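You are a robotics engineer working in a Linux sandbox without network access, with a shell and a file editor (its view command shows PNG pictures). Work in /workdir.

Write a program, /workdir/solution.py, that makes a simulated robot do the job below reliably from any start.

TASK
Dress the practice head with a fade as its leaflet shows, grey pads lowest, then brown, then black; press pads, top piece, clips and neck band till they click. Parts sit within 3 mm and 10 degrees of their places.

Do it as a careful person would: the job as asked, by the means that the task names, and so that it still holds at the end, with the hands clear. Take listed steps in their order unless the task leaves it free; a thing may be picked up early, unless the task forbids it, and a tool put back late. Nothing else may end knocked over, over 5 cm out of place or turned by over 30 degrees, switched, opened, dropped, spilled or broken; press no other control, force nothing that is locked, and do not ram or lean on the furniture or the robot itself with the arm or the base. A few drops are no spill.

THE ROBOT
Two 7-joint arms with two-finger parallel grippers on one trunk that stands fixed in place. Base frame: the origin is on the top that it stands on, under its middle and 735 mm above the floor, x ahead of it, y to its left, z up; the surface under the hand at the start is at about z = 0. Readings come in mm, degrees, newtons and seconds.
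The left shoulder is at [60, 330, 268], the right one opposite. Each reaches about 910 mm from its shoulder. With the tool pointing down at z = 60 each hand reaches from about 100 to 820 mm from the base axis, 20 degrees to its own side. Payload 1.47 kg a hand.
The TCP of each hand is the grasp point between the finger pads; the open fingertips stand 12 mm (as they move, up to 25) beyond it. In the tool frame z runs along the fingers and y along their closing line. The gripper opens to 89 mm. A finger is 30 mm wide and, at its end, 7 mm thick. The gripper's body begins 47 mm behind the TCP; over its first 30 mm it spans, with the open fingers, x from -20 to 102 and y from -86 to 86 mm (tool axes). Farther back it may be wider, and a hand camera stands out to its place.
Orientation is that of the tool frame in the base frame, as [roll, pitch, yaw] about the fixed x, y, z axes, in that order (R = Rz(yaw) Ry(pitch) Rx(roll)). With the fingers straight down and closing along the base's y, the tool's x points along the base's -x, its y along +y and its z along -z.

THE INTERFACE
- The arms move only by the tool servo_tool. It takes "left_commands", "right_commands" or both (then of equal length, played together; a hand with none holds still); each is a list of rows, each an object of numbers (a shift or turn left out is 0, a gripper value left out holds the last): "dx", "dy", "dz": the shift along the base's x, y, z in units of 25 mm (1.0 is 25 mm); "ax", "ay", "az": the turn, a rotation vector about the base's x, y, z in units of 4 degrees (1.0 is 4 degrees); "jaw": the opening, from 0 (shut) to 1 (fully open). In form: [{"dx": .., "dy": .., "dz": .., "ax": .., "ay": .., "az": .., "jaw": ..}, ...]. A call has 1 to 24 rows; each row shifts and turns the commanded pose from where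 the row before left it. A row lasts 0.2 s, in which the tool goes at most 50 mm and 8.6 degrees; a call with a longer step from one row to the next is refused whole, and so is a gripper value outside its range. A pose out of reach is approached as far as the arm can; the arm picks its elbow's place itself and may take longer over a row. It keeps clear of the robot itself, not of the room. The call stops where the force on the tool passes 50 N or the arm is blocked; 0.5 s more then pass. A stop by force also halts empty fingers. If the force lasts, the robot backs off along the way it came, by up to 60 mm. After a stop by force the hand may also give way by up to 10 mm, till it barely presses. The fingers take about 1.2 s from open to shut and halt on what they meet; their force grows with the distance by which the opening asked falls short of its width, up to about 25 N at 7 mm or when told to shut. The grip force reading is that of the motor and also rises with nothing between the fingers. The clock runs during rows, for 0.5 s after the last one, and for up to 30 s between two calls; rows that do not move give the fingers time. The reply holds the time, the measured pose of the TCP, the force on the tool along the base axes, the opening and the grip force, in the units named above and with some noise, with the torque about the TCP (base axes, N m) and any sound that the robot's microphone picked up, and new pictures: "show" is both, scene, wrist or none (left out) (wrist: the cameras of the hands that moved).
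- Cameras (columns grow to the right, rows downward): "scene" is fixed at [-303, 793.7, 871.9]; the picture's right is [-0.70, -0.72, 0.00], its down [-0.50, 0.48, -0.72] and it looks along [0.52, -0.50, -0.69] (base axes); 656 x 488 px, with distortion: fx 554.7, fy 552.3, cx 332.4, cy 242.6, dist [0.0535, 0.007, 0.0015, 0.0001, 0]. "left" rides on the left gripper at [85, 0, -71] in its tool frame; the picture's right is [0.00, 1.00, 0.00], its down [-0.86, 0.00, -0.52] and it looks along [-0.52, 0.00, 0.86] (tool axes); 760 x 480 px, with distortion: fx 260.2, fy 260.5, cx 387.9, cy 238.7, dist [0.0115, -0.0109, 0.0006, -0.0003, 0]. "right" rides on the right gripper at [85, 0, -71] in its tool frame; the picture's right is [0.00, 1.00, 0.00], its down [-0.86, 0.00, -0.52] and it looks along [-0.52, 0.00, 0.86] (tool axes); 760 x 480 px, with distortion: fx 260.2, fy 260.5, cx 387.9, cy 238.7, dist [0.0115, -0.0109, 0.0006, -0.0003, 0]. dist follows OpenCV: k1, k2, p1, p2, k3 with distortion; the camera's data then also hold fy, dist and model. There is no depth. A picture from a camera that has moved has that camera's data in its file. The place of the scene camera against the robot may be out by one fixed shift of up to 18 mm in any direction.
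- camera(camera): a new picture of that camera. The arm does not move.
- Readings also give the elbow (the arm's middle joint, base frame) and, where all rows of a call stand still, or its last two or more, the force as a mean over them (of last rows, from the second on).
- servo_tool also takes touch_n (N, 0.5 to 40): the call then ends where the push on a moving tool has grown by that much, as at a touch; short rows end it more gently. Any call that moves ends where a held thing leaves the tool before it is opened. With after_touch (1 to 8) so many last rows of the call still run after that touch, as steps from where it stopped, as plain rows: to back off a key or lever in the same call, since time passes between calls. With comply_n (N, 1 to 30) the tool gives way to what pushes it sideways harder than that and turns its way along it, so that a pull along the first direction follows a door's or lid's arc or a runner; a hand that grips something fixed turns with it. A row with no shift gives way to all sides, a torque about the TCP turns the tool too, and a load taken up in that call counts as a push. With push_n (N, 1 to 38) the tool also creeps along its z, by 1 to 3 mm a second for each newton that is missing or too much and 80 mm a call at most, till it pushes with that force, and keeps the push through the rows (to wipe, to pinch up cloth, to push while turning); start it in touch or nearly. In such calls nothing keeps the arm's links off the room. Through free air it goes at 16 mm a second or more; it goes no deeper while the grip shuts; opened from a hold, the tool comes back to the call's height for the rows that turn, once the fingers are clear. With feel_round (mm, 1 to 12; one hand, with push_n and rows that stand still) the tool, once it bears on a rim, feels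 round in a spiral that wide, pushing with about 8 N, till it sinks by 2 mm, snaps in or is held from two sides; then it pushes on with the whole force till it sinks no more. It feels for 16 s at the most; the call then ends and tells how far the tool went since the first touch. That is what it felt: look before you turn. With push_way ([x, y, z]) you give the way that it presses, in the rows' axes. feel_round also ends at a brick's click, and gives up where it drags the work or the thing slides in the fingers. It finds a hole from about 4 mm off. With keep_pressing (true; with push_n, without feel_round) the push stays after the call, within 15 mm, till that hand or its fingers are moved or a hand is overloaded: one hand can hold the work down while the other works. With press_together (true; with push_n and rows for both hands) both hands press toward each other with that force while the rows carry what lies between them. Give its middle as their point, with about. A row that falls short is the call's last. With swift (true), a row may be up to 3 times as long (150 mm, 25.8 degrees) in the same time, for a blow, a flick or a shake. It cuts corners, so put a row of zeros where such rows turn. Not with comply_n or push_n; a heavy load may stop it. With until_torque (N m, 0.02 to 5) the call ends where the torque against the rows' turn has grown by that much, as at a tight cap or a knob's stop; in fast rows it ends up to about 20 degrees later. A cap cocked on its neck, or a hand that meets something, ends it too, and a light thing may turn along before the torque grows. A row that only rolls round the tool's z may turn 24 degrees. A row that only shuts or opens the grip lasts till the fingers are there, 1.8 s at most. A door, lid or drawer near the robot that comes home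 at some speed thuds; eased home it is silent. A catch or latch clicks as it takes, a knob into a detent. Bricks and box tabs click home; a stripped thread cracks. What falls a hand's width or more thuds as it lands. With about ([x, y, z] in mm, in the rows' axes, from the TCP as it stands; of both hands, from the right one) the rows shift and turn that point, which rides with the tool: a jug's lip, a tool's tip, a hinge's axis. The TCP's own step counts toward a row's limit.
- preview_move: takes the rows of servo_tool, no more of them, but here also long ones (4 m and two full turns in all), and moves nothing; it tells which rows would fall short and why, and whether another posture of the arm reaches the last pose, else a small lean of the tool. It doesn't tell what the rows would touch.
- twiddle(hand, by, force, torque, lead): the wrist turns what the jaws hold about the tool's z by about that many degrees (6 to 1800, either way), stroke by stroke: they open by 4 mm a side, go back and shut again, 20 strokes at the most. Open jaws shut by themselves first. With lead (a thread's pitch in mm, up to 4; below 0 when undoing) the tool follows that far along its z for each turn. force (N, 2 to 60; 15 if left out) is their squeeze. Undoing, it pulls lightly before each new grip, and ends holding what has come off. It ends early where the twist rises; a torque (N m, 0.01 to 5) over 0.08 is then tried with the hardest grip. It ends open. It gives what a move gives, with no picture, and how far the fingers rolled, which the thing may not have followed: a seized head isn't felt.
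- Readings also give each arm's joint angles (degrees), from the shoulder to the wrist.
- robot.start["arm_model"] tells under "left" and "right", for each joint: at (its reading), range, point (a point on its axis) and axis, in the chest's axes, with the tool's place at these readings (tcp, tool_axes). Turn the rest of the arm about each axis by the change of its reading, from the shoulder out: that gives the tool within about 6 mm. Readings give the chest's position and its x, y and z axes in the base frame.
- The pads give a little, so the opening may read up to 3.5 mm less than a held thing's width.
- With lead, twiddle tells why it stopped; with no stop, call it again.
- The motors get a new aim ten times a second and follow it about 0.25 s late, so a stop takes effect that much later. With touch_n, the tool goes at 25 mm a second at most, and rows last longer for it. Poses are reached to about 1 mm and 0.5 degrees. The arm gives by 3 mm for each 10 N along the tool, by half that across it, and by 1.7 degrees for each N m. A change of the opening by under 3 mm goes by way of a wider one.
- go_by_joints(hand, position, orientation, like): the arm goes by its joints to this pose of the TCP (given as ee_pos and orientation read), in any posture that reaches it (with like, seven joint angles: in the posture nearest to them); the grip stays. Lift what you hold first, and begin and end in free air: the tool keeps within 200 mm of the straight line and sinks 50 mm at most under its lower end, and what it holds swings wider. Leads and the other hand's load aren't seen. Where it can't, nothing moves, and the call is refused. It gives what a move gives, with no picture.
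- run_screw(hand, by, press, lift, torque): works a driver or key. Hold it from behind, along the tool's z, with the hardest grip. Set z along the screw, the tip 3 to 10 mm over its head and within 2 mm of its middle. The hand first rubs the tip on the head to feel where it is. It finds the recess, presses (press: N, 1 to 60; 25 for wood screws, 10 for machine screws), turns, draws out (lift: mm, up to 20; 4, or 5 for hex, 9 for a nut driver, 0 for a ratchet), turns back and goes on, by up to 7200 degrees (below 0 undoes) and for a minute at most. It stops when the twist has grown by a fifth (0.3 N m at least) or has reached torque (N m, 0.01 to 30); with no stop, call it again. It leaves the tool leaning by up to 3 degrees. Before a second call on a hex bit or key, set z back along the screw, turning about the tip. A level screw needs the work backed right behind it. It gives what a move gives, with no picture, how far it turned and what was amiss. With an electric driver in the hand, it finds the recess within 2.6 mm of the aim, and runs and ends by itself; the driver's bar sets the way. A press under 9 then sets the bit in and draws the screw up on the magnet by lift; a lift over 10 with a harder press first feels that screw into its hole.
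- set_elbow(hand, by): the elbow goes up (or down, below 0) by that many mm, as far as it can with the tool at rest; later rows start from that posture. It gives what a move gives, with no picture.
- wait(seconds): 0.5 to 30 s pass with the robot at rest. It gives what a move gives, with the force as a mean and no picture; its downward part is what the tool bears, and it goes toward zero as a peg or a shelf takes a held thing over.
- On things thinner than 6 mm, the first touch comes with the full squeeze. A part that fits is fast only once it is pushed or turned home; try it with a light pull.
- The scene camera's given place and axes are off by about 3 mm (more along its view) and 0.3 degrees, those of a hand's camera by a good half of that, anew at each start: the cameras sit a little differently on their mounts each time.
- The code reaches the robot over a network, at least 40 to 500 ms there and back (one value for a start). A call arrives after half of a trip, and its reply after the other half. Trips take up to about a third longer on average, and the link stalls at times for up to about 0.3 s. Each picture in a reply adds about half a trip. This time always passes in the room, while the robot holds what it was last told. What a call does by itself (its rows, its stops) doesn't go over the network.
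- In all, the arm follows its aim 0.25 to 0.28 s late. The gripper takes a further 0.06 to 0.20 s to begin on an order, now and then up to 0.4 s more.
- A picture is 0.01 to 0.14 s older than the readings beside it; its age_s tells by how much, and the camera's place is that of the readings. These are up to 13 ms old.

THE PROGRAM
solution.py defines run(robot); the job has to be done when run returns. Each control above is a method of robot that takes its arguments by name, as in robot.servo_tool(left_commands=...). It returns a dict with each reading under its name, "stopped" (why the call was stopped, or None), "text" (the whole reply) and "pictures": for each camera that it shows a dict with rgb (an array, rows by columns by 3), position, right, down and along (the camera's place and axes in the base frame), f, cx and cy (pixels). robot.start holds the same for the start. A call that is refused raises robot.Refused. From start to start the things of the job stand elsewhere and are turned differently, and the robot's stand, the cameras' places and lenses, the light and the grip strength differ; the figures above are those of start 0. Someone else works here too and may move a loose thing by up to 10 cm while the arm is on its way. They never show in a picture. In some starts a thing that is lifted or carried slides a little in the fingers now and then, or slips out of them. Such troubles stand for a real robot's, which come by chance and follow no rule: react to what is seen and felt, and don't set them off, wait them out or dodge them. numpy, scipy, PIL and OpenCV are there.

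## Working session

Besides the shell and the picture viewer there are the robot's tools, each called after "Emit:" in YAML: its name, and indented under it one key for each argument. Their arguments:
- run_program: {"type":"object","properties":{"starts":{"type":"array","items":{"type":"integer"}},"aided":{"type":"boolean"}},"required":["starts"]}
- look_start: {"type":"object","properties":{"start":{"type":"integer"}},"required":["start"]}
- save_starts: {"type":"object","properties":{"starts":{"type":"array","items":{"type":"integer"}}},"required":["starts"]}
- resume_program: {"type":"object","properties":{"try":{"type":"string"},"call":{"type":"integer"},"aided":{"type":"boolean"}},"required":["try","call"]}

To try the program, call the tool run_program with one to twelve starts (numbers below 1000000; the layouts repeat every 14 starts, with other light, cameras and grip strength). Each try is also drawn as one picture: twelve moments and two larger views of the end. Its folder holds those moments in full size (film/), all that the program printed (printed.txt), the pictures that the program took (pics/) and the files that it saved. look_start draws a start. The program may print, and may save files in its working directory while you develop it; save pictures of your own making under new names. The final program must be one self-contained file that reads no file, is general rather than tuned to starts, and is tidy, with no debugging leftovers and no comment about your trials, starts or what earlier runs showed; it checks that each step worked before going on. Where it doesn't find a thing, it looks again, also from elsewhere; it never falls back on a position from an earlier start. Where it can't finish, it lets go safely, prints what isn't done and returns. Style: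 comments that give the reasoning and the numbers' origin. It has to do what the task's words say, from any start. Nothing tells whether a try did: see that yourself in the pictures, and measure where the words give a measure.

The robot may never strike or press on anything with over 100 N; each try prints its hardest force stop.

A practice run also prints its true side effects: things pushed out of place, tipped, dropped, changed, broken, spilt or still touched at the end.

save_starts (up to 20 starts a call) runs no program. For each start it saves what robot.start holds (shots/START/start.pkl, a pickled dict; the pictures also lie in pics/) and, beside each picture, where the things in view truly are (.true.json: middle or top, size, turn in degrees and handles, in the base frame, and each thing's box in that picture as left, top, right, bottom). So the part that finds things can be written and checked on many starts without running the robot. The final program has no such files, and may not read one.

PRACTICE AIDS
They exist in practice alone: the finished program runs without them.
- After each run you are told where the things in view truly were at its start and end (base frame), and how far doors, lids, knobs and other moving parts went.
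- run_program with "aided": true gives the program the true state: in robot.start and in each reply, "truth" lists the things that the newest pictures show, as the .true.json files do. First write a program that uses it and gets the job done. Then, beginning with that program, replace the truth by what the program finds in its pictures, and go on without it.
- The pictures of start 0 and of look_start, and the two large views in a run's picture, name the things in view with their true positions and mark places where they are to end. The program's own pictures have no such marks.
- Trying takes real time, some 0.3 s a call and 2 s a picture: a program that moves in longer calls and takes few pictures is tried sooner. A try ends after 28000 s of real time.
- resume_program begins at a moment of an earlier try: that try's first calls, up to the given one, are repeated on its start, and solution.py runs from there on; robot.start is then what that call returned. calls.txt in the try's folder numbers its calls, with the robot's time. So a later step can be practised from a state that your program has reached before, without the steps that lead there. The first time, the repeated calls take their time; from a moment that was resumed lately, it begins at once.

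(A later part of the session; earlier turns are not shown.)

```bash
cd /workdir && cat prog/90_job.py && cat prog/75_table.py
```

```text
# ------------------------------------------------------------------------------------- the job

class Step:
    """A kind of part and its place in the head's frame."""

    def __init__(self, name, seat):
        self.kind, self.seat = KINDS[name], seat


# The leaflet's steps in their order. A row is filled from one side to the other, so that no pad
# has to go in between two others.
STEPS = [*(Step(colour, on_skull(row, column)) for colour, row in ROWS.items() for column in COLUMNS),
         Step("top", STUD_FRAMES[-1]),
         *(Step(colour, STUD_FRAMES[-1] @ tuft) for colour, tuft in TUFTS.items()),
         Step("band", NECK)]


class Job:
    """Does one action at a time, each chosen from what is then known of the room."""

    def __init__(self, robot):
        self.robot, self.room = robot, Room()
        self.hands = left, right = [Hand(robot, name, self.room) for name in HANDS]
        left.other, right.other = right, left
        self.done = []
        self.ways = {}  # for each step, how its part can be pressed on
        self.setbacks = 0  # since the last part went on
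        self.searches = 0  # how often since then the whole table was searched in vain
        self.snags = []  # where since then a part couldn't be made out or taken

    @property
    def to_do(self):
        return [step for step in STEPS if step not in self.done]

    def dare(self, daring):
        for hand in self.hands:
            hand.dare(daring)

    def look_at(self, hands, target, distance, yaw=180):
        """Look at a place with the first of these hands that can, from as straight above as its
        surroundings allow and with the hand turned as near to `yaw` as it can be."""
        corners = target + box((-22, 22), (-22, 22), [5])
        swings = (0, 45, -45, 90, -90, 135, -135, 180)
        # After each setback the look comes from another side and at another slant.
        pitches = (8 if self.setbacks % 2 else 22, 0, -15)
        for hand, pitch, swing in itertools.product(hands, pitches, swings):
            pose = gaze(target, distance, yaw + swing + 70 * self.setbacks, pitch)
            lines = np.linspace(corners, (pose @ MOUNT)[:3, 3], 30)[3:]
            columns = norm(lines[5:, :, None, :2] - KEEP_OUT[:, :2], axis=-1) - 60
            in_sight = self.room.fixed_distance(lines).min() > 8 and columns.min() > 0
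            station = in_sight and hand.station([pose], OPEN)
            if station and station.merit > -25:
                hand.travel(station.joints)
                hand.grip(OPEN)  # open fingers hide least
                return hand.look()
        return None

    def nearest(self, place):
        return sorted(self.hands, key=lambda hand: norm(hand.arm.base[:3, 3] - place))

    def survey(self):
        """Find the head, the leaflet and the loose parts, and learn how the cameras sit."""
        views = [hand.view_of(self.robot.start) for hand in self.hands]
        lookouts = list(box([350], (-400, 400, -150, 150), [LEAFLET_FACE[2] + 15]))
        while (head := spot_head(views)) is None:
            if not lookouts:
                raise GiveUp("the head isn't to be seen")
            place = lookouts.pop()
            views += filter(None, [self.look_at(self.nearest(place), place, 200)])
        self.room.head, self.room.leaflet = head, spot_leaflet(views, head)
        for hand in self.nearest(head[:3, 3]):
            views += self.calibrate(hand)
        self.room.leaflet = spot_leaflet(views, self.room.head)
        for view in views:
            self.take_in(view)
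        print("head", six_of(self.room.head), "leaflet", six_of(self.room.leaflet), "parts", len(self.room.parts))  #DEV

    def calibrate(self, hand):
        """Let a hand measure the studs from all round; one that can't will only pass parts on to
        the other. Gives the views."""
        target, views = carry(self.room.head, [0, 0, 205]), []
        way = hand.arm.base[:3, 3] - target
        for yaws in ((-100, -20, 30, 110), (140, 60, 0, -60)):
            for yaw, pitch in zip(yaws + np.degrees(np.arctan2(way[1], way[0])), (0, 31, -5, 0)):
                station = hand.station([gaze(target, 260, yaw, pitch)], hand.gap)
                if station:
                    hand.travel(station.joints)
                    views.append(hand.look())
            if len(views) >= 3:
                head, skew, share = measure_head(views, self.room.head)
                print(hand.name, len(views), six_of(head), six_of(skew), round(share, 2))  #DEV
                if share > 0.5:
                    self.room.head, hand.head, hand.skew = head, head, skew
                    break
        return views

    def take_in(self, view):
        """Bring the list of loose parts up to date with a picture. Gives those newly entered."""
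        sight, entered = Sight(view, self.room), []
        wanted = {step.kind for step in self.to_do}
        parts = [part for part in self.room.parts
                 if part.kind.upright in wanted and sight.shows(part)]
        for new in sight.parts():
            rivals = [old for old in parts
                      if min(old.distance(new.place), new.distance(old.place)) < 5]
            if new.kind.upright in wanted and all(new.trust > old.trust and not old.measured_by
                                                  for old in rivals):
                parts = [old for old in parts if old not in rivals] + [new]
                entered.append(new)
        self.room.parts = parts
        return [part for part in entered if part in parts]

    def candidates(self, kind):
        """The loose parts of a kind: no more of them than are still to be put on."""
        parts = [part for part in self.room.parts if part.kind.upright is kind]
        parts.sort(key=lambda part: -part.trust)
        return parts[:sum(step.kind is kind for step in self.to_do)]

    def measure(self, sought, pick):
        """Find a part's exact pose from nearby, with the hand that is to take it if there is one."""
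        title, place = sought.kind.title, sought.place
        if pick:
            view = self.look_at([pick.hand], place, 200, heading(pick.pose @ pick.grasp.tool) + 180)
            if not view:
                pick.hand.travel(pick.station.joints)
                view = pick.hand.look()
        else:
            view = self.look_at(self.nearest(place), place, 200)
        self.room.parts.remove(sought)
        for part in self.take_in(view) if view else ():
            if part.kind.name == sought.kind.name and norm(part.place - place) < 60:
                print("  seen", kname(part.kind), part.place, "%.0f ov %.2f fit %.2f lead %.2f" % (heading(part.pose), part.overlap, part.fit, part.lead), "moved %.0f %.0f" % apart(part.pose, sought.pose), dev_error(view, part), view.tag)  #DEV
                if pick and part.overlap > 0.6 and part.lead > 0.05:
                    part.measured_by = pick.hand
                    return
        if not pick:
            raise OutOfReach(f"no hand can get at the {title}")
        raise Trouble(f"the {title} didn't show clearly where it was expected")

    def scan(self, place):
        """Look at the stretch of table round a place."""
        view = self.look_at(self.nearest(place), place, 330)
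        if view:
            self.take_in(view)

    def search(self, kind):
        """Look over the table, stretch by stretch, till a part of this kind shows."""
        places = carry(self.room.head, box((-230, -10, 210), range(-440, 560, 190), [10]))
        first = self.room.fallen.get(kind.name, self.room.head[:3, 3])
        for place in self.snags[-1:] + sorted(places, key=lambda place: norm(place - first)):
            self.scan(place)
            if self.candidates(kind):
                return
        self.searches += 1
        raise (Trouble if self.searches < 4 else GiveUp)(f"no {kind.title} is to be seen")

    def set_aside(self, hand, ways=()):
        """Put the held part on the table, if possible so that one of `ways` can take it up."""
        hold, options = hand.hold, []
        for spot in itertools.islice(free_spots(self.room, hold.kind), 16):
            for yaw in range(0, 360, 45):
                part = Part(hold.kind, hold.kind.lying_at(spot, yaw), trust=1.0)
                if station := table_station(hand, part, part.pose @ inverse(hold.pose), hold.grasp):
                    again = next(picks(ways, [part]), None)
                    merit = again.merit - ways[0].merit if again else -100 * bool(ways)
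                    merit -= peril([hand.pose[:3, 3], spot + [0, 0, LIFT]])
                    options.append((station.merit + merit, part, station))
            options.sort(key=lambda option: -option[0])
            if len(options) > 3 and options[3][0] > -30:
                break
        if not options:
            raise OutOfReach(f"there is no room to put down the {hold.kind.title}")
        low = (option for option in options[:12]
               if hand.haul(hand.here, option[2], hand.gap, hand.load(), least=option[2].merit - 25))
        best = next(low, options[0])
        print("  aside", best[0].round(), options[0][0].round(), six_of(best[1].pose))  #DEV
        put_down(hand, *best[1:])

    def carry_to(self, hand, step):
        """Bring the held part in front of its place."""
        for _ in range(3):
            planned = hand.hold.pose
            station = head_station(hand, step.seat, planned, hand.gap)
            if not station:
                break
            hand.bring(station)
            hand.hold.update(hand.look())
            if max(apart(planned, hand.hold.pose)) < 4:  # else the station may no longer do
                return
        raise Trouble(f"the {step.kind.title} has slid too far in the fingers")

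    def mount(self, hand, step):
        """Press the held part on; it counts as done only if it snaps."""
        self.carry_to(hand, step)
        hold, seat, away, snaps = hand.hold, hand.head @ step.seat, hand.aim, self.room.snaps
        set_on(hand, seat)
        if self.room.fast <= len(self.done):
            press_home(hand, step.kind, seat, hold.grasp)
        if self.room.snaps == snaps:
            take_back(hand, hold, seat)
        else:
            self.done.append(step)
            self.setbacks, self.searches, self.snags = 0, 0, []
            self.dare(False)
        hand.back_off((shift(*15 * seat[:3, 2]) @ hand.aim, 5), (away, 15))
        if step not in self.done:
            raise Trouble(f"the {step.kind.title} didn't snap")

    def secure(self):
        """A part has popped loose: press all again, from the newest outward, till it snaps back
        or is found missing."""
        newest = self.done[-1].seat
        for step in sorted(self.done, key=lambda step: apart(step.seat, newest)[0]):
            _, hand, grasp, station = self.ways[step][0]
            hand.grip(grasp.width)
            hand.travel(station.joints)
            away, seat = hand.aim, hand.head @ step.seat
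            if press_home(hand, step.kind, seat, grasp) < -4 and self.room.fast < len(self.done):
                self.done.remove(step)
                self.room.lose(step.kind, seat[:3, 3])
            hand.back_off((away, 15))
            if self.room.fast >= len(self.done):
                return
        print("A part popped, and none snapped when all were pressed again: one may be loose.")
        self.room.fast = len(self.done)

    def take(self, part, pick):
        """Measure a part, or pick it up if that is done. After three failures at one place it is
        pushed elsewhere instead."""
        snags = sum(norm(place - part.place) < 50 for place in self.snags)
        try:
            if snags >= 3:
                print("  SHOVE", kname(part.kind), part.place)  #DEV
                self.snags = []
                shove(self.hands, part)
            elif not pick or part.measured_by is not pick.hand:
                self.measure(part, pick)
            else:
                pick_up(pick, wary=not snags)
        except Trouble:
            self.snags.append(part.place)
            raise

    def advance(self, step):
        """Take the next action toward getting a step done."""
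        kind = step.kind
        if self.setbacks > 1:  # something may have knocked its part over
            self.room.fallen.setdefault(kind.name, self.room.head[:3, 3])
        if self.setbacks or step not in self.ways:
            self.ways[step] = mountings(self.hands, kind, step.seat)
        if not self.ways[step]:
            raise OutOfReach(f"no hand reaches the place of the {kind.title}")
        for hand in self.hands:
            if hand.hold:
                self.set_aside(hand, self.ways[step] if hand.hold.kind is kind else ())
        while self.room.unchecked:
            self.scan(self.room.unchecked.pop())
        if not self.candidates(kind):
            self.search(kind)
        parts = self.candidates(kind)
        # A part that no hand can both take and press on is first moved to a better place.
        direct = direct_pick(self.ways[step], [part for part in parts if part.kind is kind])
        pick = direct or any_pick(self.hands, parts)
        if pick: print(kname(pick.part.kind), pick.hand.name, "direct" if direct else "RELAY", "w", pick.grasp.width, "lean", pick.grasp.lean, "cost", round(pick.grasp.cost), "merit %.0f" % pick.merit, pick.part.place, "t", pick.hand.time, "call", self.robot.n)  #DEV
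        self.take(pick.part if pick else parts[-1], pick)
        if pick and pick.hand.hold:
            if direct:
                self.mount(pick.hand, step)
            elif pick.part.kind is not kind:
                turn_over(pick.hand)

    def dress(self):
        """A part takes two actions, and two more each time it has to be moved or turned over."""
        for _ in range(12 * len(STEPS)):
            self.room.fast = min(max(self.room.fast, 0), len(self.done))
            try:
                if self.room.fast < len(self.done) and not any(hand.hold for hand in self.hands):
                    self.secure()
                elif self.to_do:
                    self.advance(self.to_do[0])
                else:
                    return
            except Trouble as trouble:
                print(f"Setback: {trouble}.")
                self.setbacks += 1
                if isinstance(trouble, OutOfReach) or self.setbacks == 5:
                    self.dare(True)
                if self.setbacks > 9: raise GiveUp("dev")  #DEV
                if self.setbacks > 14:
                    break
        raise GiveUp("too many setbacks")

    def finish(self):
        """Put down whatever is still held and take the hands away."""
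        for hand in 3 * sorted(self.hands, key=lambda hand: not hand.hold):
            try:
                if hand.hold:
                    self.set_aside(hand)
                hand.park()
            except Trouble as trouble:
                print(f"Setback: {trouble}.")
                self.dare(True)


def run(robot):
    robot = Recorder(robot)  #DEV
    job = Job(robot)
    robot.job = job  #DEV
    try:
        job.survey()
        job.dress()
    except (Trouble, GiveUp) as trouble:
        print(f"Stopping: {trouble}.")
    job.finish()
    if job.to_do:
        print("Not put on:", ", ".join(step.kind.title for step in job.to_do) + ".")
    else:
        print("The head is dressed.")


# --------------------------------------------------------------------------- finding the parts

def ramp(values, low, high):
    return np.clip((values - low) / (high - low), 0, 1)


def weighted_blur(image, weight, sigma):
    """Blur that takes in only the weighted pixels, from four times as far where there are none."""
    weight = weight.astype(np.float32)[..., None]
    both = np.concatenate([image * weight, weight], -1)
    both = blur(both, sigma) + 0.02 * blur(both, 4 * sigma) + 1e-4 * both.mean((0, 1))
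    return both[..., :-1] / (both[..., -1:] + 1e-12)


def table_in(view, room):
    """The mask of the pixels that see our stretch of the table past the fixtures and the arms."""
    height, width = view.rgb.shape[:2]
    pixels = np.stack(np.meshgrid(np.arange(1.5, width, 4), np.arange(1.5, height, 4)), -1)
    ways = view.rays(pixels)
    length = view.place[2] / np.maximum(-ways[:, 2], 0.05)
    free = (ways[:, 2] < -0.3) & (room.inside(view.place + ways * length[:, None]) > 6)
    ways, length = ways[free], length[free]
    centres, radii = view.arms[:, :3] - view.place, view.arms[:, 3] + 5
    along = ways @ centres.T
    nearest = np.clip(along, 0, length[:, None])
    hit = ((centres ** 2).sum(1) + nearest * (nearest - 2 * along) < radii ** 2).any(1)
    gone = np.full(len(ways), 20.0)
    for _ in range(40):  # each ray advances by as much as is surely empty
        going = np.flatnonzero(~hit & (gone < length))
        gaps = room.fixed_distance(view.place + ways[going] * gone[going, None])
        hit[going] = gaps < 2
        gone[going] += np.maximum(gaps, 6)
    free[free] = ~hit
    mask = cv2.resize(free.reshape(pixels.shape[:2]).astype(np.float32), (width, height))
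    return (mask > 0.9) & (view.own_hand() == 0)


COLOURS = {"orange": (1, 0, -1), "pink": (1, -1, 0), "band": (-1, 0, 1)}  # what sets them off


class Sight:
    """What one picture shows of the loose parts."""

    def __init__(self, view, room):
        self.view, self.open = view, table_in(view, room)
        self.kinds = [*KINDS.values(), *(kind for kind in OVERTURNED if kind.name in room.fallen)]
        tone = view.tones
        # Fine contrast: about 0.003 on the bare table and over 0.025 on any hair.
        busy = blur(abs(view.detail), 1.2)
        # The band and the clips are smooth too, but tinted.
        tint = blur(tone[..., 1], 1.5)
        tinted = abs(tint - np.median(np.r_[tint[self.open & (busy < 0.012)], 0])) > 0.16
        islands = self.islands(busy)
        bare = self.open & (cv2.dilate(busy + islands, disc(3)) < 0.012) & ~tinted
        table = cv2.resize(weighted_blur(tone[2::4, 2::4], bare[2::4, 2::4], 4), busy.shape[::-1])
        light, warm, rose = np.moveaxis(blur(tone, 0.7) - table, -1, 0)
        pink, band = ramp(rose, 0.15, 0.35), ramp(-warm, 0.17, 0.3)
        orange = ramp(warm + 0.3 * ramp(light, 0, 0.8), 0.5, 0.7) * (1 - pink)  # gloss pales it
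        plain = (1 - cv2.dilate(np.max([pink, band, orange], 0), disc(2))) * self.open
        edged = cv2.dilate(ramp(busy, 0.01, 0.02), disc(2))
        rough = cv2.erode(edged, disc(4)) * plain
        # An overturned piece of hair shows its smooth back as an island, and its sides round it.
        backs = cv2.erode(np.maximum(edged, cv2.dilate(islands, disc(10))), disc(4))
        backs = np.maximum(backs, tinted) * cv2.dilate(islands, disc(16)) * plain
        # Against the table, a grey back is 0.45 lighter, a brown one 0.26 warmer and a black one
        # 0.12 cooler.
        light, warm, _ = np.moveaxis(weighted_blur(tone - table, islands, 2.5), -1, 0)
        self.likeness = {"grey back": backs * ramp(light, 0.2, 0.3),
                         "brown back": backs * ramp(warm, 0.1, 0.18),
                         "black back": backs * ramp(-warm, 0.03, 0.06)}
        # Likewise grey hair is 0.15 lighter, black 0.75 darker and brown 0.3 warmer.
        light, warm, _ = np.moveaxis(weighted_blur(tone - table, rough, 2.5), -1, 0)
        brown, dark = ramp(warm, 0.08, 0.18), ramp(-light, 0.15, 0.35)
        self.likeness.update(black=rough * (1 - brown) * dark, brown=rough * brown, band=band,
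                             orange=orange, pink=pink, grey=rough * (1 - brown) * (1 - dark))

    def islands(self, busy):
        """The mask of the smooth patches that edges cut off from the table. The top piece, the
        largest part, covers some 10000 square mm."""
        tone = blur(self.view.tones, 1.5)
        grain = busy * np.exp(tone[..., 0])  # in grey levels it is the same in light and dark
        edges = ((grain > 2.5 * np.median(np.r_[grain[self.open], 0]))
                 | (norm(np.gradient(tone, axis=(0, 1)), axis=(0, 3)) > 0.03))
        calm = self.open & (cv2.dilate(edges.astype(np.uint8), disc(4)) == 0)
        _, labels, areas, _ = self.blobs(calm)
        return ((100 < areas) & (areas < 11000)).astype(np.float32)[labels]

    def blobs(self, mask):
        """A mask's patches: their spans in pixels, labels, areas on the table and middles."""
        _, labels, stats, middles = cv2.connectedComponentsWithStats(mask.astype(np.uint8))
        areas = [0] + [size * self.scale(at) ** 2 for size, at in zip(stats[1:, 4], middles[1:])]
        return stats[:, 2:4].max(1), labels, np.array(areas), middles

    def shows(self, part):
        """False if the part's place is in plain view from above and it isn't there."""
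        covered, up = self.view.shadow(part.pieces) > 0, self.view.place - part.place
        seen = covered & self.open
        return (up[2] < 0.75 * norm(up) or seen.sum() < 30 + 0.5 * covered.sum()
                or self.likeness[part.kind.colour][seen].mean() > 0.3)

    def confirms(self, part, wary):
        """Whether a part that was measured still lies at that place. Unless `wary`, it is enough
        that something does."""
        # Seen at a slant, a part shines and loses its colour, but stays full of edges.
        like = np.maximum(self.likeness[part.kind.colour], sum(self.likeness[row] for row in ROWS))
        pixel, yaws = self.view.project(part.place), [heading(part.pose)]
        there, nearby = (self.match(part.kind, like, pixel, play, yaws).overlap for play in (4, 30))
        pose, fit = self.fit_outline(part.kind, part.pose)
        if there < 0.5 or nearby - there > 0.04: print("  confirm", np.round([there, nearby - there, fit, apart(pose, part.pose)[0]], 2).tolist(), self.view.tag)  #DEV
        outlined = fit > 0.55 and apart(pose, part.pose)[0] < 3
        return there > 0.3 and (not wary or outlined or there > nearby - 0.05)

    def parts(self):
        """The parts in the picture: each blob of a colour, the largest first, is given to the
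        kind that explains it best."""
        found, unexplained = [], self.open.copy()
        for colour, like in self.likeness.items():
            kinds = [kind for kind in self.kinds if kind.colour == colour]
            untried = blur(like, 1.0) > 0.5
            for _ in range(8 * bool(kinds)):
                spans, labels, areas, middles = self.blobs(untried & unexplained)
                blob = areas.argmax()
                if areas[blob] < 0.2 * min(np.prod((kind.high - kind.low)[:2]) for kind in kinds):
                    break
                matches = [self.match(kind, like * unexplained, middles[blob], spans[blob] // 2)
                           for kind in kinds]
                least = max(0.5, max(match.overlap for match in matches) - 0.1)
                matches = [self.settle(match) for match in matches if match.overlap > least]
                if matches:
                    found.append(max(matches, key=lambda match: match.trust))
                    found[-1].rivals = matches  #DEV
                    unexplained &= self.view.shadow(found[-1].pieces, 3) == 0
                else:
                    untried &= labels != blob
        return found

    def scale(self, pixel):
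        """The mm that one pixel spans on the table."""
        place = self.view.at_height(pixel, 10)
        return carry(inverse(self.view.pose), place)[2] / self.view.focal[0]

    def match(self, kind, like, pixel, play, yaws=None):
        """The part within `play` pixels whose silhouette overlaps best with its likeness."""
        view, best = self.view, Part(kind, None)
        place = view.at_height(pixel, kind.lying_at((0, 0), 0)[2] @ np.r_[kind.middle, 1])
        half = int(min(0.75 * norm(kind.high - kind.low) / self.scale(pixel), 200)) + 6
        corner = np.round(pixel) - half

        def window(image):
            move = np.c_[np.eye(2), play - corner]
            return cv2.warpAffine(image.astype(np.float32), move, (2 * (half + play),) * 2)

        # A hidden pixel counts a little against a pose, so that no part is put out of sight.
        like, counted = window(like), 0.3 + 0.7 * window(self.open)
        for yaw in yaws or range(0, 180 if kind.symmetric else 360, 12):
            stamp = np.zeros((2 * half,) * 2, np.float32)
            for piece in view.project(carry(kind.lying_at(place, yaw), kind.pieces)) - corner:
                cv2.fillConvexPoly(stamp, cv2.convexHull(np.round(piece).astype(np.int32)), 1)
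            ring = cv2.dilate(stamp, disc(2 + half // 10)) - stamp
            inside, area, outside = (cv2.matchTemplate(image, mask, cv2.TM_CCORR) for image, mask
                                     in ((like, stamp), (counted, stamp), (like, ring)))
            _, overlap, _, at = cv2.minMaxLoc(inside / (area + 1.5 * outside + 1))
            if overlap > best.overlap:
                best.pose = kind.lying_at(view.at_height(pixel + at - play, place[2]), yaw)
                best.overlap = overlap
        return best

    def fit_outline(self, kind, pose):
        """Shift and turn a part on the table till its outline lies on the picture's edges. Gives
        its pose and the share of the outline that fits."""
        view, middle = self.view, shift(*carry(pose, kind.middle))
        if kind.name in COLOURS:
            colour = view.rgb @ np.float32(COLOURS[kind.name]) / np.median(view.rgb[::4, ::4])
            find = functools.partial(steepest_fall, colour, least=0.03)
        else:
            find = functools.partial(outermost_edge, view.slope)

        def moved(trial):
            return middle @ nudge(trial) @ inverse(middle) @ pose

        def misses(trial):
            return edges.misses(moved(trial))

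        values = np.zeros(6)
        for reach in (5, 3.5, 2.5, 2.5):
            points, normals = outline(view, kind.pieces, moved(values))
            pixels = view.project(carry(moved(values), points))
            shown = sample(self.open.astype(np.float32), (pixels + 2 * normals)[None])[0] > 0.99
            if shown.sum() < 8:
                return pose, 0.0
            edges = Edges(view, moved(values), points[shown], normals[shown],
                          functools.partial(find, reach=reach))
            values = adjust(misses, values, np.array([20, 20, 0, 0, 0, 30.0]), reach / 4)
        return moved(values), np.exp(-misses(values) ** 2 / 2).sum() / edges.sought

    def settle(self, part):
        """Let the outline settle a part's pose, and which of its ends is the wide one."""
        kind, middle = part.kind, part.place
        fits = sorted((self.fit_outline(kind, kind.lying_at(middle, heading(part.pose) + end))
                       for end in ((0,) if kind.symmetric else (0, 180))), key=lambda fit: -fit[1])
        part.pose, part.fit = fits[0]
        part.lead = 1.0 if kind.symmetric else part.fit - fits[1][1]
        around = self.view.shadow(part.pieces, 5)
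        hidden = 1 - (around & self.open).sum() / (around.sum() + 1)
        part.trust = (part.overlap + 0.4 * part.fit - 0.5 * hidden
                      - norm(middle - self.view.place) / 2000)
        return part
```

```bash
cd /workdir && cat prog/70_hand.py
```

```text
# -------------------------------------------------------------------------------------- moving

class Trouble(Exception):
    """A step didn't work; the job looks again and goes on from what it finds."""


class OutOfReach(Trouble):
    """No plan was found; the next one is made with less caution."""


class GiveUp(Exception):
    """The job can't be finished."""


# The robot stops by itself before a hand, its fingertips taken as 18 mm balls, enters these balls
# round its columns (sounded out with preview_move).
KEEP_OUT = np.array([(60, y, z, radius) for y in (-330, 330)
                     for z, radius in ((65, 78), (164, 68), (255, 69))], float)

# The best posture for some work and its merit, then all that will do and theirs. A merit of 0
# leaves nothing to wish.
Station = collections.namedtuple("Station", "joints merit choices merits")
Haul = collections.namedtuple("Haul", "merit postures")


def tip_balls(gap):
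    """Balls that cover the last 20 mm of the fingers."""
    tip, inner = tip_length(gap), gap / 2
    return np.array([(x, (inner + r) * side, tip - back, r) for side in (-1, 1)
                     for x, back, r in ((-5, 4, 4), (5, 4, 4), (-8, 15, 7), (8, 15, 7))])


def leg(a, b):
    """Postures every 2 degrees along the straight way between two."""
    return np.linspace(a, b, int(abs(b - a).max() / 2) + 2)


def peril(places):
    """The merit that it costs to carry a part through these places. The higher it would fall
    from, the farther it would bounce and roll: off the table, or in behind the leaflet."""
    heights = np.asarray(places)[:, 2]
    return norm(np.diff(places, axis=0), axis=1) @ (heights[1:] * heights[:-1]) / 2e6


def low_paths(room, first, last, balls, part):
    """Paths of the tool between two poses, straight or bowed and turning either way round, each
    as low as the balls on the tool allow. The least perilous come first."""
    way, yaw, paths = (last - first)[:3, 3], heading(last @ inverse(first)), {}
    side = np.cross(way, [0, 0, 1]) / (norm(way[:2]) + 1)
    levels = np.arange(min(first[2, 3], last[2, 3]), 420, 15)
    for bow, spin in itertools.product(range(-225, 226, 75), (yaw % 360, yaw % 360 - 360)):
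        count = int(max(np.hypot(norm(way), 2.3 * bow) / 45, abs(spin) / 22)) + 3
        shares = np.linspace(0, 1, count)[:, None]
        tilt = six_of(turn("z", -spin) @ last @ inverse(first))
        path = turn("z", spin * shares[:, 0]) @ [nudge(six) for six in shares * tilt] @ first
        path[:, :3, 3] = first[:3, 3] + shares * way + np.sin(np.pi * shares) * bow * side
        between = path[1:-1]
        between[:, 2, 3] = 0
        centres = np.array([carry(pose, balls[:, :3]) for pose in between])
        space = room.distance(centres + levels[:, None, None, None] * [0, 0, 1], part) - balls[:, 3]
        between[:, 2, 3] = np.where(space.min(2) < 28, levels[:, None] + 15, levels[0]).max(0)
        steps = abs(shares - shares.T) * count
        for slope in (70, 25):  # mm from one pose to the next; the arm may need the gentler rise
            between[:, 2, 3] = (path[:, 2, 3] - slope * steps).max(1)[1:-1]
            paths[path.tobytes()] = path.copy()
    return sorted(paths.values(), key=lambda path: peril(path[:, :3, 3]) + len(path) / 10)


def chain(first, layers, last, judged, least):
    """The best Haul from one station to another through one posture of each layer, or None if its
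    merit is under `least`. Each posture continues the best of the ways that end near it."""
    ways, merits = first.choices[:, None], first.merits
    for postures in [*layers, last.choices]:
        steps = cdist(postures, ways[:, -1], "chebyshev")
        totals = np.where(steps < 45, merits - (steps / 35) ** 2, -np.inf)
        hopeful = totals.max(1) + last.merit > least
        if not hopeful.any():
            return None
        ways = np.concatenate([ways[totals.argmax(1)], postures[:, None]], 1)[hopeful]
        merits = totals.max(1)[hopeful]
        merits += last.merits[hopeful] if postures is last.choices else judged(ways[:, -1])
    return Haul(merits.max(), list(ways[merits.argmax()])) if merits.max() > least else None


class Planner:
    """Chooses one arm's postures and ways."""

    MARGIN = 18.0  # kept on the way: it covers the balls' fit and the arm's lag
    OWN_MARGIN = 8.0  # by this much the robot's idea of its own size may differ from ours
    BORDER = 140.0  # a part is carried this far inside the table's edges, never over the floor

    def __init__(self, start, name, room):
        self.name, self.room, self.arm = name, room, Arm(start, name)
        self.other = None
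        self.hold = None  # what it holds
        self.joints = np.array(start[name + "_joint angles"]) * self.arm.sign
        self.gap = float(start[name + "_finger_gap"])
        # At rest the arm is folded and points outward, off the work.
        self.rest = np.array([115 * np.sign(self.arm.base[1, 3]), -20, 0, 115, 0, 85, 0.0])
        self.random = np.random.default_rng(0)
        self.trail = collections.deque(maxlen=4)  # the last stops, the newest first
        self.daring = False
        self.barred = []  # tool poses that have failed, so that something else is tried next

    def dare(self, daring):
        """Forget what has failed. If `daring`, leave it to the robot to keep clear of itself, and
        carry parts up to the table's edge."""
        self.barred, self.daring = [], daring

    @property
    def here(self):
        return Station(self.joints, 0.0, self.joints[None], np.zeros(1))

    def load(self):
        """Balls round the fingertips and what they hold, in the tool frame."""
        held = [self.hold.kind.balls_at(self.hold.pose)] if self.hold else []
        return np.concatenate([tip_balls(self.gap), *held])

    def clearance(self, joints, gap, load=(), ignore=None, other=None):
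        """The least distance from anything, for each posture. `load` are more balls on the tool;
        `other` is the other arm's posture, its rest if left out."""
        fingers = [(0, side * gap / 2, tip_length(gap) - 10, 18) for side in (-1, 1)]
        on_tool = np.r_[hand_balls(gap), np.reshape(load, (-1, 4)), fingers]
        centres, radii = self.arm.balls(joints, on_tool)
        link = np.r_[BALL_LINK, np.full(len(on_tool) - 2, 7), 8, 8]
        theirs, their_radii = self.other.arm.balls(
            self.other.rest if other is None else other,
            np.r_[hand_balls(self.other.gap), self.other.load()])

        def between(mine, places, sizes):
            a = centres[:, mine]
            square = ((a ** 2).sum(-1)[:, :, None] + (places ** 2).sum(-1)[:, None]
                      - 2 * a @ places.transpose(0, 2, 1))
            return (np.sqrt(abs(square)) - radii[mine, None] - sizes).min((1, 2))

        moving, upper = (2 <= link) & (link <= 7), (link == 2) | (link == 3)
        room = np.minimum(self.room.distance(centres[:, moving], ignore), centres[:, moving, 2])
        wrist = len(ARM_BALLS)  # beyond it the arms may come close, to pass a part
        own = np.min([between(moving, theirs[:, :wrist], their_radii[:wrist]) - 10,
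                      between(link >= 4, KEEP_OUT[None, :, :3], KEEP_OUT[:, 3]),
                      between(link == 5, centres[:, link == 2], radii[link == 2]) - 7], 0)
        own -= self.OWN_MARGIN * (-0.5 if self.daring else 1)
        return np.min([(room - radii[moving]).min(1), own,
                       between(moving, theirs[:, wrist:], their_radii[wrist:]),
                       between(link >= 6, centres[:, upper], radii[upper])], 0)

    def station(self, poses, gap, ignore=None, other=None):
        """The best posture at the last of these poses for working at the first, or None."""
        if any(np.less(apart(pose, bar), (15, 5)).all() for bar in self.barred for pose in poses):
            return None
        starts = self.arm.postures(poses[0])
        if len(starts):
            starts = starts[self.clearance(starts, gap, (), ignore, other) > 0]
        if not len(starts):
            return None
        ways = self.arm.follow(starts[::1 + len(starts) // 60], poses)
        ways = ways[np.isfinite(ways).all((1, 2))]
        if not len(ways):
            return None
        clear = self.clearance(ways.reshape(-1, 7), gap, (), ignore, other).reshape(len(ways), -1)
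        slack = self.arm.slack(ways).min(1)
        # A stretched elbow or wrist makes the joints race; a low elbow drifts into things.
        stretch = np.minimum(ways[..., 3] - 30, abs(ways[..., 5])).min(1)
        elbow, wrist = self.arm.frames(ways[:, 0])[:, 4:6, 2, 3].T
        merit = (np.minimum(clear.min(1), 20) + 0.3 * np.minimum(clear[:, -1], 50)
                 + 0.4 * np.minimum(slack, 30) + 0.3 * np.minimum(stretch, 20) + elbow / 50 - 64)
        # A flipped wrist, an arm wound round its column or one that lies on its side is a long way
        # from all other postures.
        wound = abs(ways[:, 0, 0] + ways[:, 0, 2])
        merit -= (10 * (ways[:, 0, 5] < 0) + np.maximum(wound - 130, 0) / 4
                  + np.maximum(wrist - elbow - 70, 0) / 5)
        merit -= np.maximum(ways[..., 3].max(1) - 150, 0)  # the robot shuns a tightly folded arm
        merit[(clear.min(1) < 0) | (slack < 5)] = -np.inf
        best = np.argmax(merit - abs(ways[:, -1] - self.joints).max(1) / 40)
        found = Station(ways[best, -1], merit[best], ways[:, -1], merit)
        return found if np.isfinite(found.merit) else None

    def haul(self, first, last, gap, load, part=None, least=-np.inf):
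        """The best way to carry a part low from one station to another, or None if there is none
        with more merit than `least`. The stations' merits count toward that."""
        def judged(postures):
            clear = self.clearance(postures, gap, load, part)
            flaws = np.maximum(self.MARGIN - clear, 0) + np.maximum(postures[:, 3] - 150, 0)
            return np.where(clear > 4, -flaws / 4, -np.inf)

        ends, best = self.arm.frames([first.joints, last.joints])[:, 7], None
        border = min(*(self.room.inside(ends[:, :3, 3]) - 15), self.BORDER)
        for path in low_paths(self.room, *ends, np.r_[hand_balls(gap), load], part):
            layers, risk = [self.arm.postures(pose, 4) for pose in path[1:-1]], peril(path[:, :3, 3])
            # Most paths fail on the joints alone, which is much quicker to find out.
            found = (self.room.inside(path[:, :3, 3]).min() > border
                     and chain(first, layers, last, lambda postures: 0, least + risk)
                     and chain(first, layers, last, judged, least + risk))
            if found:
                passed = np.concatenate(list(map(leg, found.postures, found.postures[1:])))
                clear = self.clearance(passed, gap, load, part)
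                if clear.min() > min(*(clear[[0, -1]] - 3), 12):
                    best = found._replace(merit=found.merit - risk)
                    least = best.merit + 5  # a smaller gain isn't worth the search
        return best

    def passable(self, ends):
        """The test of whether postures may be passed on the way between these two."""
        load = self.load()

        def room_at(joints):
            space = self.clearance(joints, self.gap, load, other=self.other.joints)
            return space, self.hold and self.room.inside(self.arm.frames(joints)[:, 7, :3, 3])

        end_space, end_inside = room_at(ends)
        border = self.hold and min(*(end_inside - 15), 0 if self.daring else self.BORDER)

        def free(joints):
            space, inside = room_at(joints)
            # The ends may be tighter than the margin, so it builds up away from them.
            wanted = end_space - 1 + abs(joints[:, None] - ends).max(-1) / 2
            clear = space >= np.minimum(wanted.min(1), self.MARGIN)
            return clear & (inside > border) if self.hold else clear

        return free

    def stops(self, ends, free):
        """Postures to try on the way between two, the shortest detours first."""
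        for spread in (12, 25, 40, 60, 80, 80, 100, 100):
            stops = (ends[0] + self.random.random((3000, 1)) * (ends[1] - ends[0])
                     + self.random.normal(0, spread, (3000, 7)))
            # With the tool pointing up or the elbow low, the robot may choose another posture.
            frames = self.arm.frames(stops)
            elbows, tools = frames[:, 4, 2, 3], frames[:, 7]
            plain = (tools[:, 2, 2] < -0.3) & (elbows > np.maximum(tools[:, 2, 3], 420))
            plain &= (self.arm.slack(stops) > 8) & (stops[:, 3] < 155)
            stops = np.r_[stops[plain][:200], [self.rest]]
            yield from sorted(stops[free(stops)], key=lambda at: norm(at - ends, axis=1).sum())[:50]
            if spread > 40:  # a tight corner is best left the way it was entered
                yield from self.trail

    def route(self, goal):
        """Postures from here to the goal between which the joints can go straight, if any."""
        ends = np.array([self.joints, goal])
        free = self.passable(ends)

        def open_leg(a, b):
            return free(leg(a, b)[::6]).all() and free(leg(a, b)).all()

        def shortened(first, *rest):
            far = max(i for i, stop in enumerate(rest) if i == 0 or open_leg(first, stop))
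            return [rest[far]] + (shortened(*rest[far:]) if rest[far + 1:] else [])

        def grow(tree, stop):
            """Lead one of a tree's ways toward a stop. Gives that way if it gets there."""
            way = tree[0]
            if not open_leg(way[-1], stop):
                way = min(tree, key=lambda known: norm(known[-1] - stop))
                passed = leg(way[-1], stop)
                blocked = np.flatnonzero(~free(passed))
                if len(blocked):
                    if blocked[0] > 6:
                        tree.append(way + [passed[blocked[0] - 3]])
                    return None
            tree.append(way + [stop])
            return way

        if open_leg(*ends):
            return [goal]
        trees = [[[ends[0]]], [[ends[1]]]]  # ways grow from both ends till they meet
        for stop in self.stops(ends, free):
            there, back = (grow(tree, stop) for tree in trees)
            if there and back:
                return shortened(*there, stop, *back[::-1])
        print("  NO ROUTE", ends.round().tolist())  #DEV
        return []

    def straightened(self, postures):
        """The stops of a haul: postures are left out where going straight is about as safe."""
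        def risk(passed):
            return peril(self.arm.frames(passed)[:, 7, :3, 3])

        free, stops = self.passable(np.array([postures[0], postures[-1]])), []
        while len(postures) > 1:
            far = len(postures) - 1
            while far > 1:
                straight = leg(postures[0], postures[far])
                if risk(straight) < 1.1 * risk(postures[:far + 1]) + 0.2 and free(straight).all():
                    break
                far -= 1
            postures = postures[far:]
            stops.append(postures[0])
        return stops

    def direct(self, goal):
        """Whether go_by_joints may take the straight way there: it wants the tool within 200 mm
        of the straight line and 50 mm at most under its lower end."""
        tools = self.arm.frames(leg(self.joints, goal))[:, 7, :3, 3]
        bow = norm(tools - np.linspace(tools[0], tools[-1], len(tools)), axis=1).max()
        return bow < 170 and tools[[0, -1], 2].min() - tools[:, 2].min() < 35


class Hand(Planner):
    """One arm with its gripper and camera."""

    def __init__(self, robot, name, room):
        super().__init__(robot.start, name, room)
        self.robot = robot
        self.skew = np.eye(4)  # how the camera truly sits
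        self.head = None  # the head's pose as this hand measured it
        # The TCP's reading and the camera's place differ by a steady millimetre; everything is
        # measured with the camera, so its frame is used.
        tool = View(robot.start["pictures"][name]).tool
        self.bias = tool[:3, 3] - robot.start[name + "_ee_pos"]
        self.read(robot.start)
        self.aim = self.pose  # the pose last commanded
        self.stopped, self.text = None, ""

    def read(self, reply):
        place, angles, joints, self.force, self.gap = (
            np.float64(reply[f"{self.name}_{what}"])
            for what in ("ee_pos", "orientation", "joint angles", "ft_force", "finger_gap"))
        self.pose = shift(*(place + self.bias))
        self.pose[:3, :3] = Rotation.from_euler("xyz", angles, degrees=True).as_matrix()
        self.joints = joints * self.arm.sign
        self.time = reply.get("time")  #DEV

    def note(self, reply):
        self.stopped, self.text = reply.get("stopped"), reply.get("text", "")
        self.read(reply)
        self.other.read(reply)
        self.room.listen(reply)

    def servo(self, rows, **options):
        self.note(self.robot.servo_tool(**{self.name + "_commands": rows}, **options))

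    def move(self, *stages, gap=None, hold=0, **options):
        """Straight lines through stages of (pose, mm per row). True if it got to the end."""
        rows, aims = [], [self.aim]
        for pose, pace in stages:
            first = aims[-1]
            way = pose[:3, 3] - first[:3, 3]
            twist = six_of(pose @ inverse(first))[3:]
            count = int(max(1, np.ceil(norm(way) / pace), np.ceil(norm(twist) / 6)))
            row = dict(zip(("dx", "dy", "dz", "ax", "ay", "az"),
                           (np.r_[way / 25, twist / 4] / count).tolist()))
            rows += [row if gap is None else {**row, "jaw": gap / OPEN}] * count
            aims.append(pose)
        rows += [{"dx": 0.0}] * hold
        for first in range(0, len(rows), 24):
            self.servo(rows[first:first + 24], **options)
            if "out of reach" in self.text:
                self.barred.append(aims[-1])
            if self.stopped or "out of reach" in self.text:
                self.aim = self.pose
                if "row's line" in self.text:  # after a touch the aim stays on the line
                    way = way / norm(way)
                    self.aim = shift(*way * (way @ (self.pose - aims[-1])[:3, 3])) @ aims[-1]
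                return False
        self.aim = aims[-1]
        return True

    def grip(self, gap):
        self.servo([{"jaw": float(np.clip(gap / OPEN, 0, 1))}])

    def close_on(self, grasp):
        """Shut the fingers. True if they halt at the grasp's width, give or take their padding."""
        self.grip(0)
        if abs(self.gap - grasp.width) > 2: print("  gap", self.gap, grasp.width)  #DEV
        return abs(self.gap - grasp.width) < 4 + abs(grasp.askew) / 2

    def let_go(self, gap):
        self.grip(gap)
        self.hold = None

    def check_hold(self):
        """The fingers shut fully once their part has slipped out."""
        if self.hold and (self.gap < 3 or "left the tool" in self.text):
            kind, self.hold = self.hold.kind, None
            self.room.lose(kind, self.pose[:3, 3])
            print("  lost at", self.pose[:3, 3], self.gap, "t", self.time)  #DEV
            raise Trouble(f"the {kind.title} slipped out of the fingers")

    def back_off(self, *stages):
        """A move into free air, taken up again if it is stopped."""
        if not self.move(*stages):
            self.move(stages[-1])

    def feel_round(self, way):
        """Press gently and circle till the part finds its seat."""
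        self.servo([{"dx": 0.0}] * 3, push_n=12, feel_round=5, push_way=way.tolist())
        self.aim = self.pose

    def travel(self, goal, alone=True):
        """Go to a posture by a free way. With `alone`, the other arm makes room first."""
        if alone:
            self.other.park()
        pose = self.arm.frames(goal)[0, 7]
        for _ in range(4):
            stops = self.route(goal)
            for stop in stops:
                self.trail.appendleft(self.joints)
                if not self.go(stop):
                    break
            if max(apart(self.aim, pose)) < 1:
                return
            if not stops:
                break
        self.barred.append(pose)
        raise Trouble(f"the {self.name} arm found no way")

    def bring(self, station):
        """Carry the held part to a station: low over the table if the arm can, else by any way."""
        self.other.park()
        for _ in range(3):
            haul = self.haul(self.here, station, self.gap, self.load())
            print("  haul", haul and (round(haul.merit), round(station.merit), len(haul.postures)))  #DEV
            if not haul:
                break
            if all(self.go(stop) for stop in self.straightened(haul.postures)):
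                return
        self.travel(station.joints)

    def go(self, goal, halvings=3):
        """One leg by the joints, in halves if it is too long for one call. False if it is refused
        or ends with the elbow elsewhere: the way on has to be planned anew then."""
        if self.direct(goal):
            pose = self.arm.frames(goal)[0, 7]
            angles = Rotation.from_matrix(pose[:3, :3]).as_euler("xyz", degrees=True)
            try:
                self.note(self.robot.go_by_joints(
                    hand=self.name, position=(pose[:3, 3] - self.bias).tolist(),
                    orientation=angles.tolist(), like=(goal * self.arm.sign).tolist()))
            except self.robot.Refused:
                pass
            else:
                self.aim = self.pose if self.stopped else pose
                self.check_hold()
                if self.stopped:
                    raise Trouble(f"the {self.name} arm stopped: {self.stopped}")
                elbows = self.arm.frames([self.joints, goal])[:, 4, :3, 3]
                if norm(elbows[0] - elbows[1]) > 25: print("POSTURE", self.joints, goal)  #DEV
                return norm(elbows[0] - elbows[1]) < 25
        return (halvings > 0 and self.go((self.joints + goal) / 2, halvings - 1)
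                and self.go(goal, halvings - 1))

    def park(self):
        if apart(self.pose, self.arm.frames(self.rest)[0, 7])[0] > 20:
            self.travel(self.rest, alone=False)

    def look(self):
        reply = self.robot.camera(camera=self.name)
        self.room.listen(reply)
        return self.view_of(reply)

    def view_of(self, reply):
        """This hand's picture in a reply, with balls round what it may show of the arms."""
        own, other = (hand.arm.balls(hand.joints, hand_balls(hand.gap)) for hand in (self, self.other))
        arms = np.r_[np.c_[own[0][0], own[1]][:np.sum(BALL_LINK < 6)], np.c_[other[0][0], other[1]]]
        view = View(reply["pictures"][self.name], self.skew, self.gap, arms)  #DEV
        return self.robot.keep(self, view, reply)  #DEV
        return View(reply["pictures"][self.name], self.skew, self.gap, arms)
```

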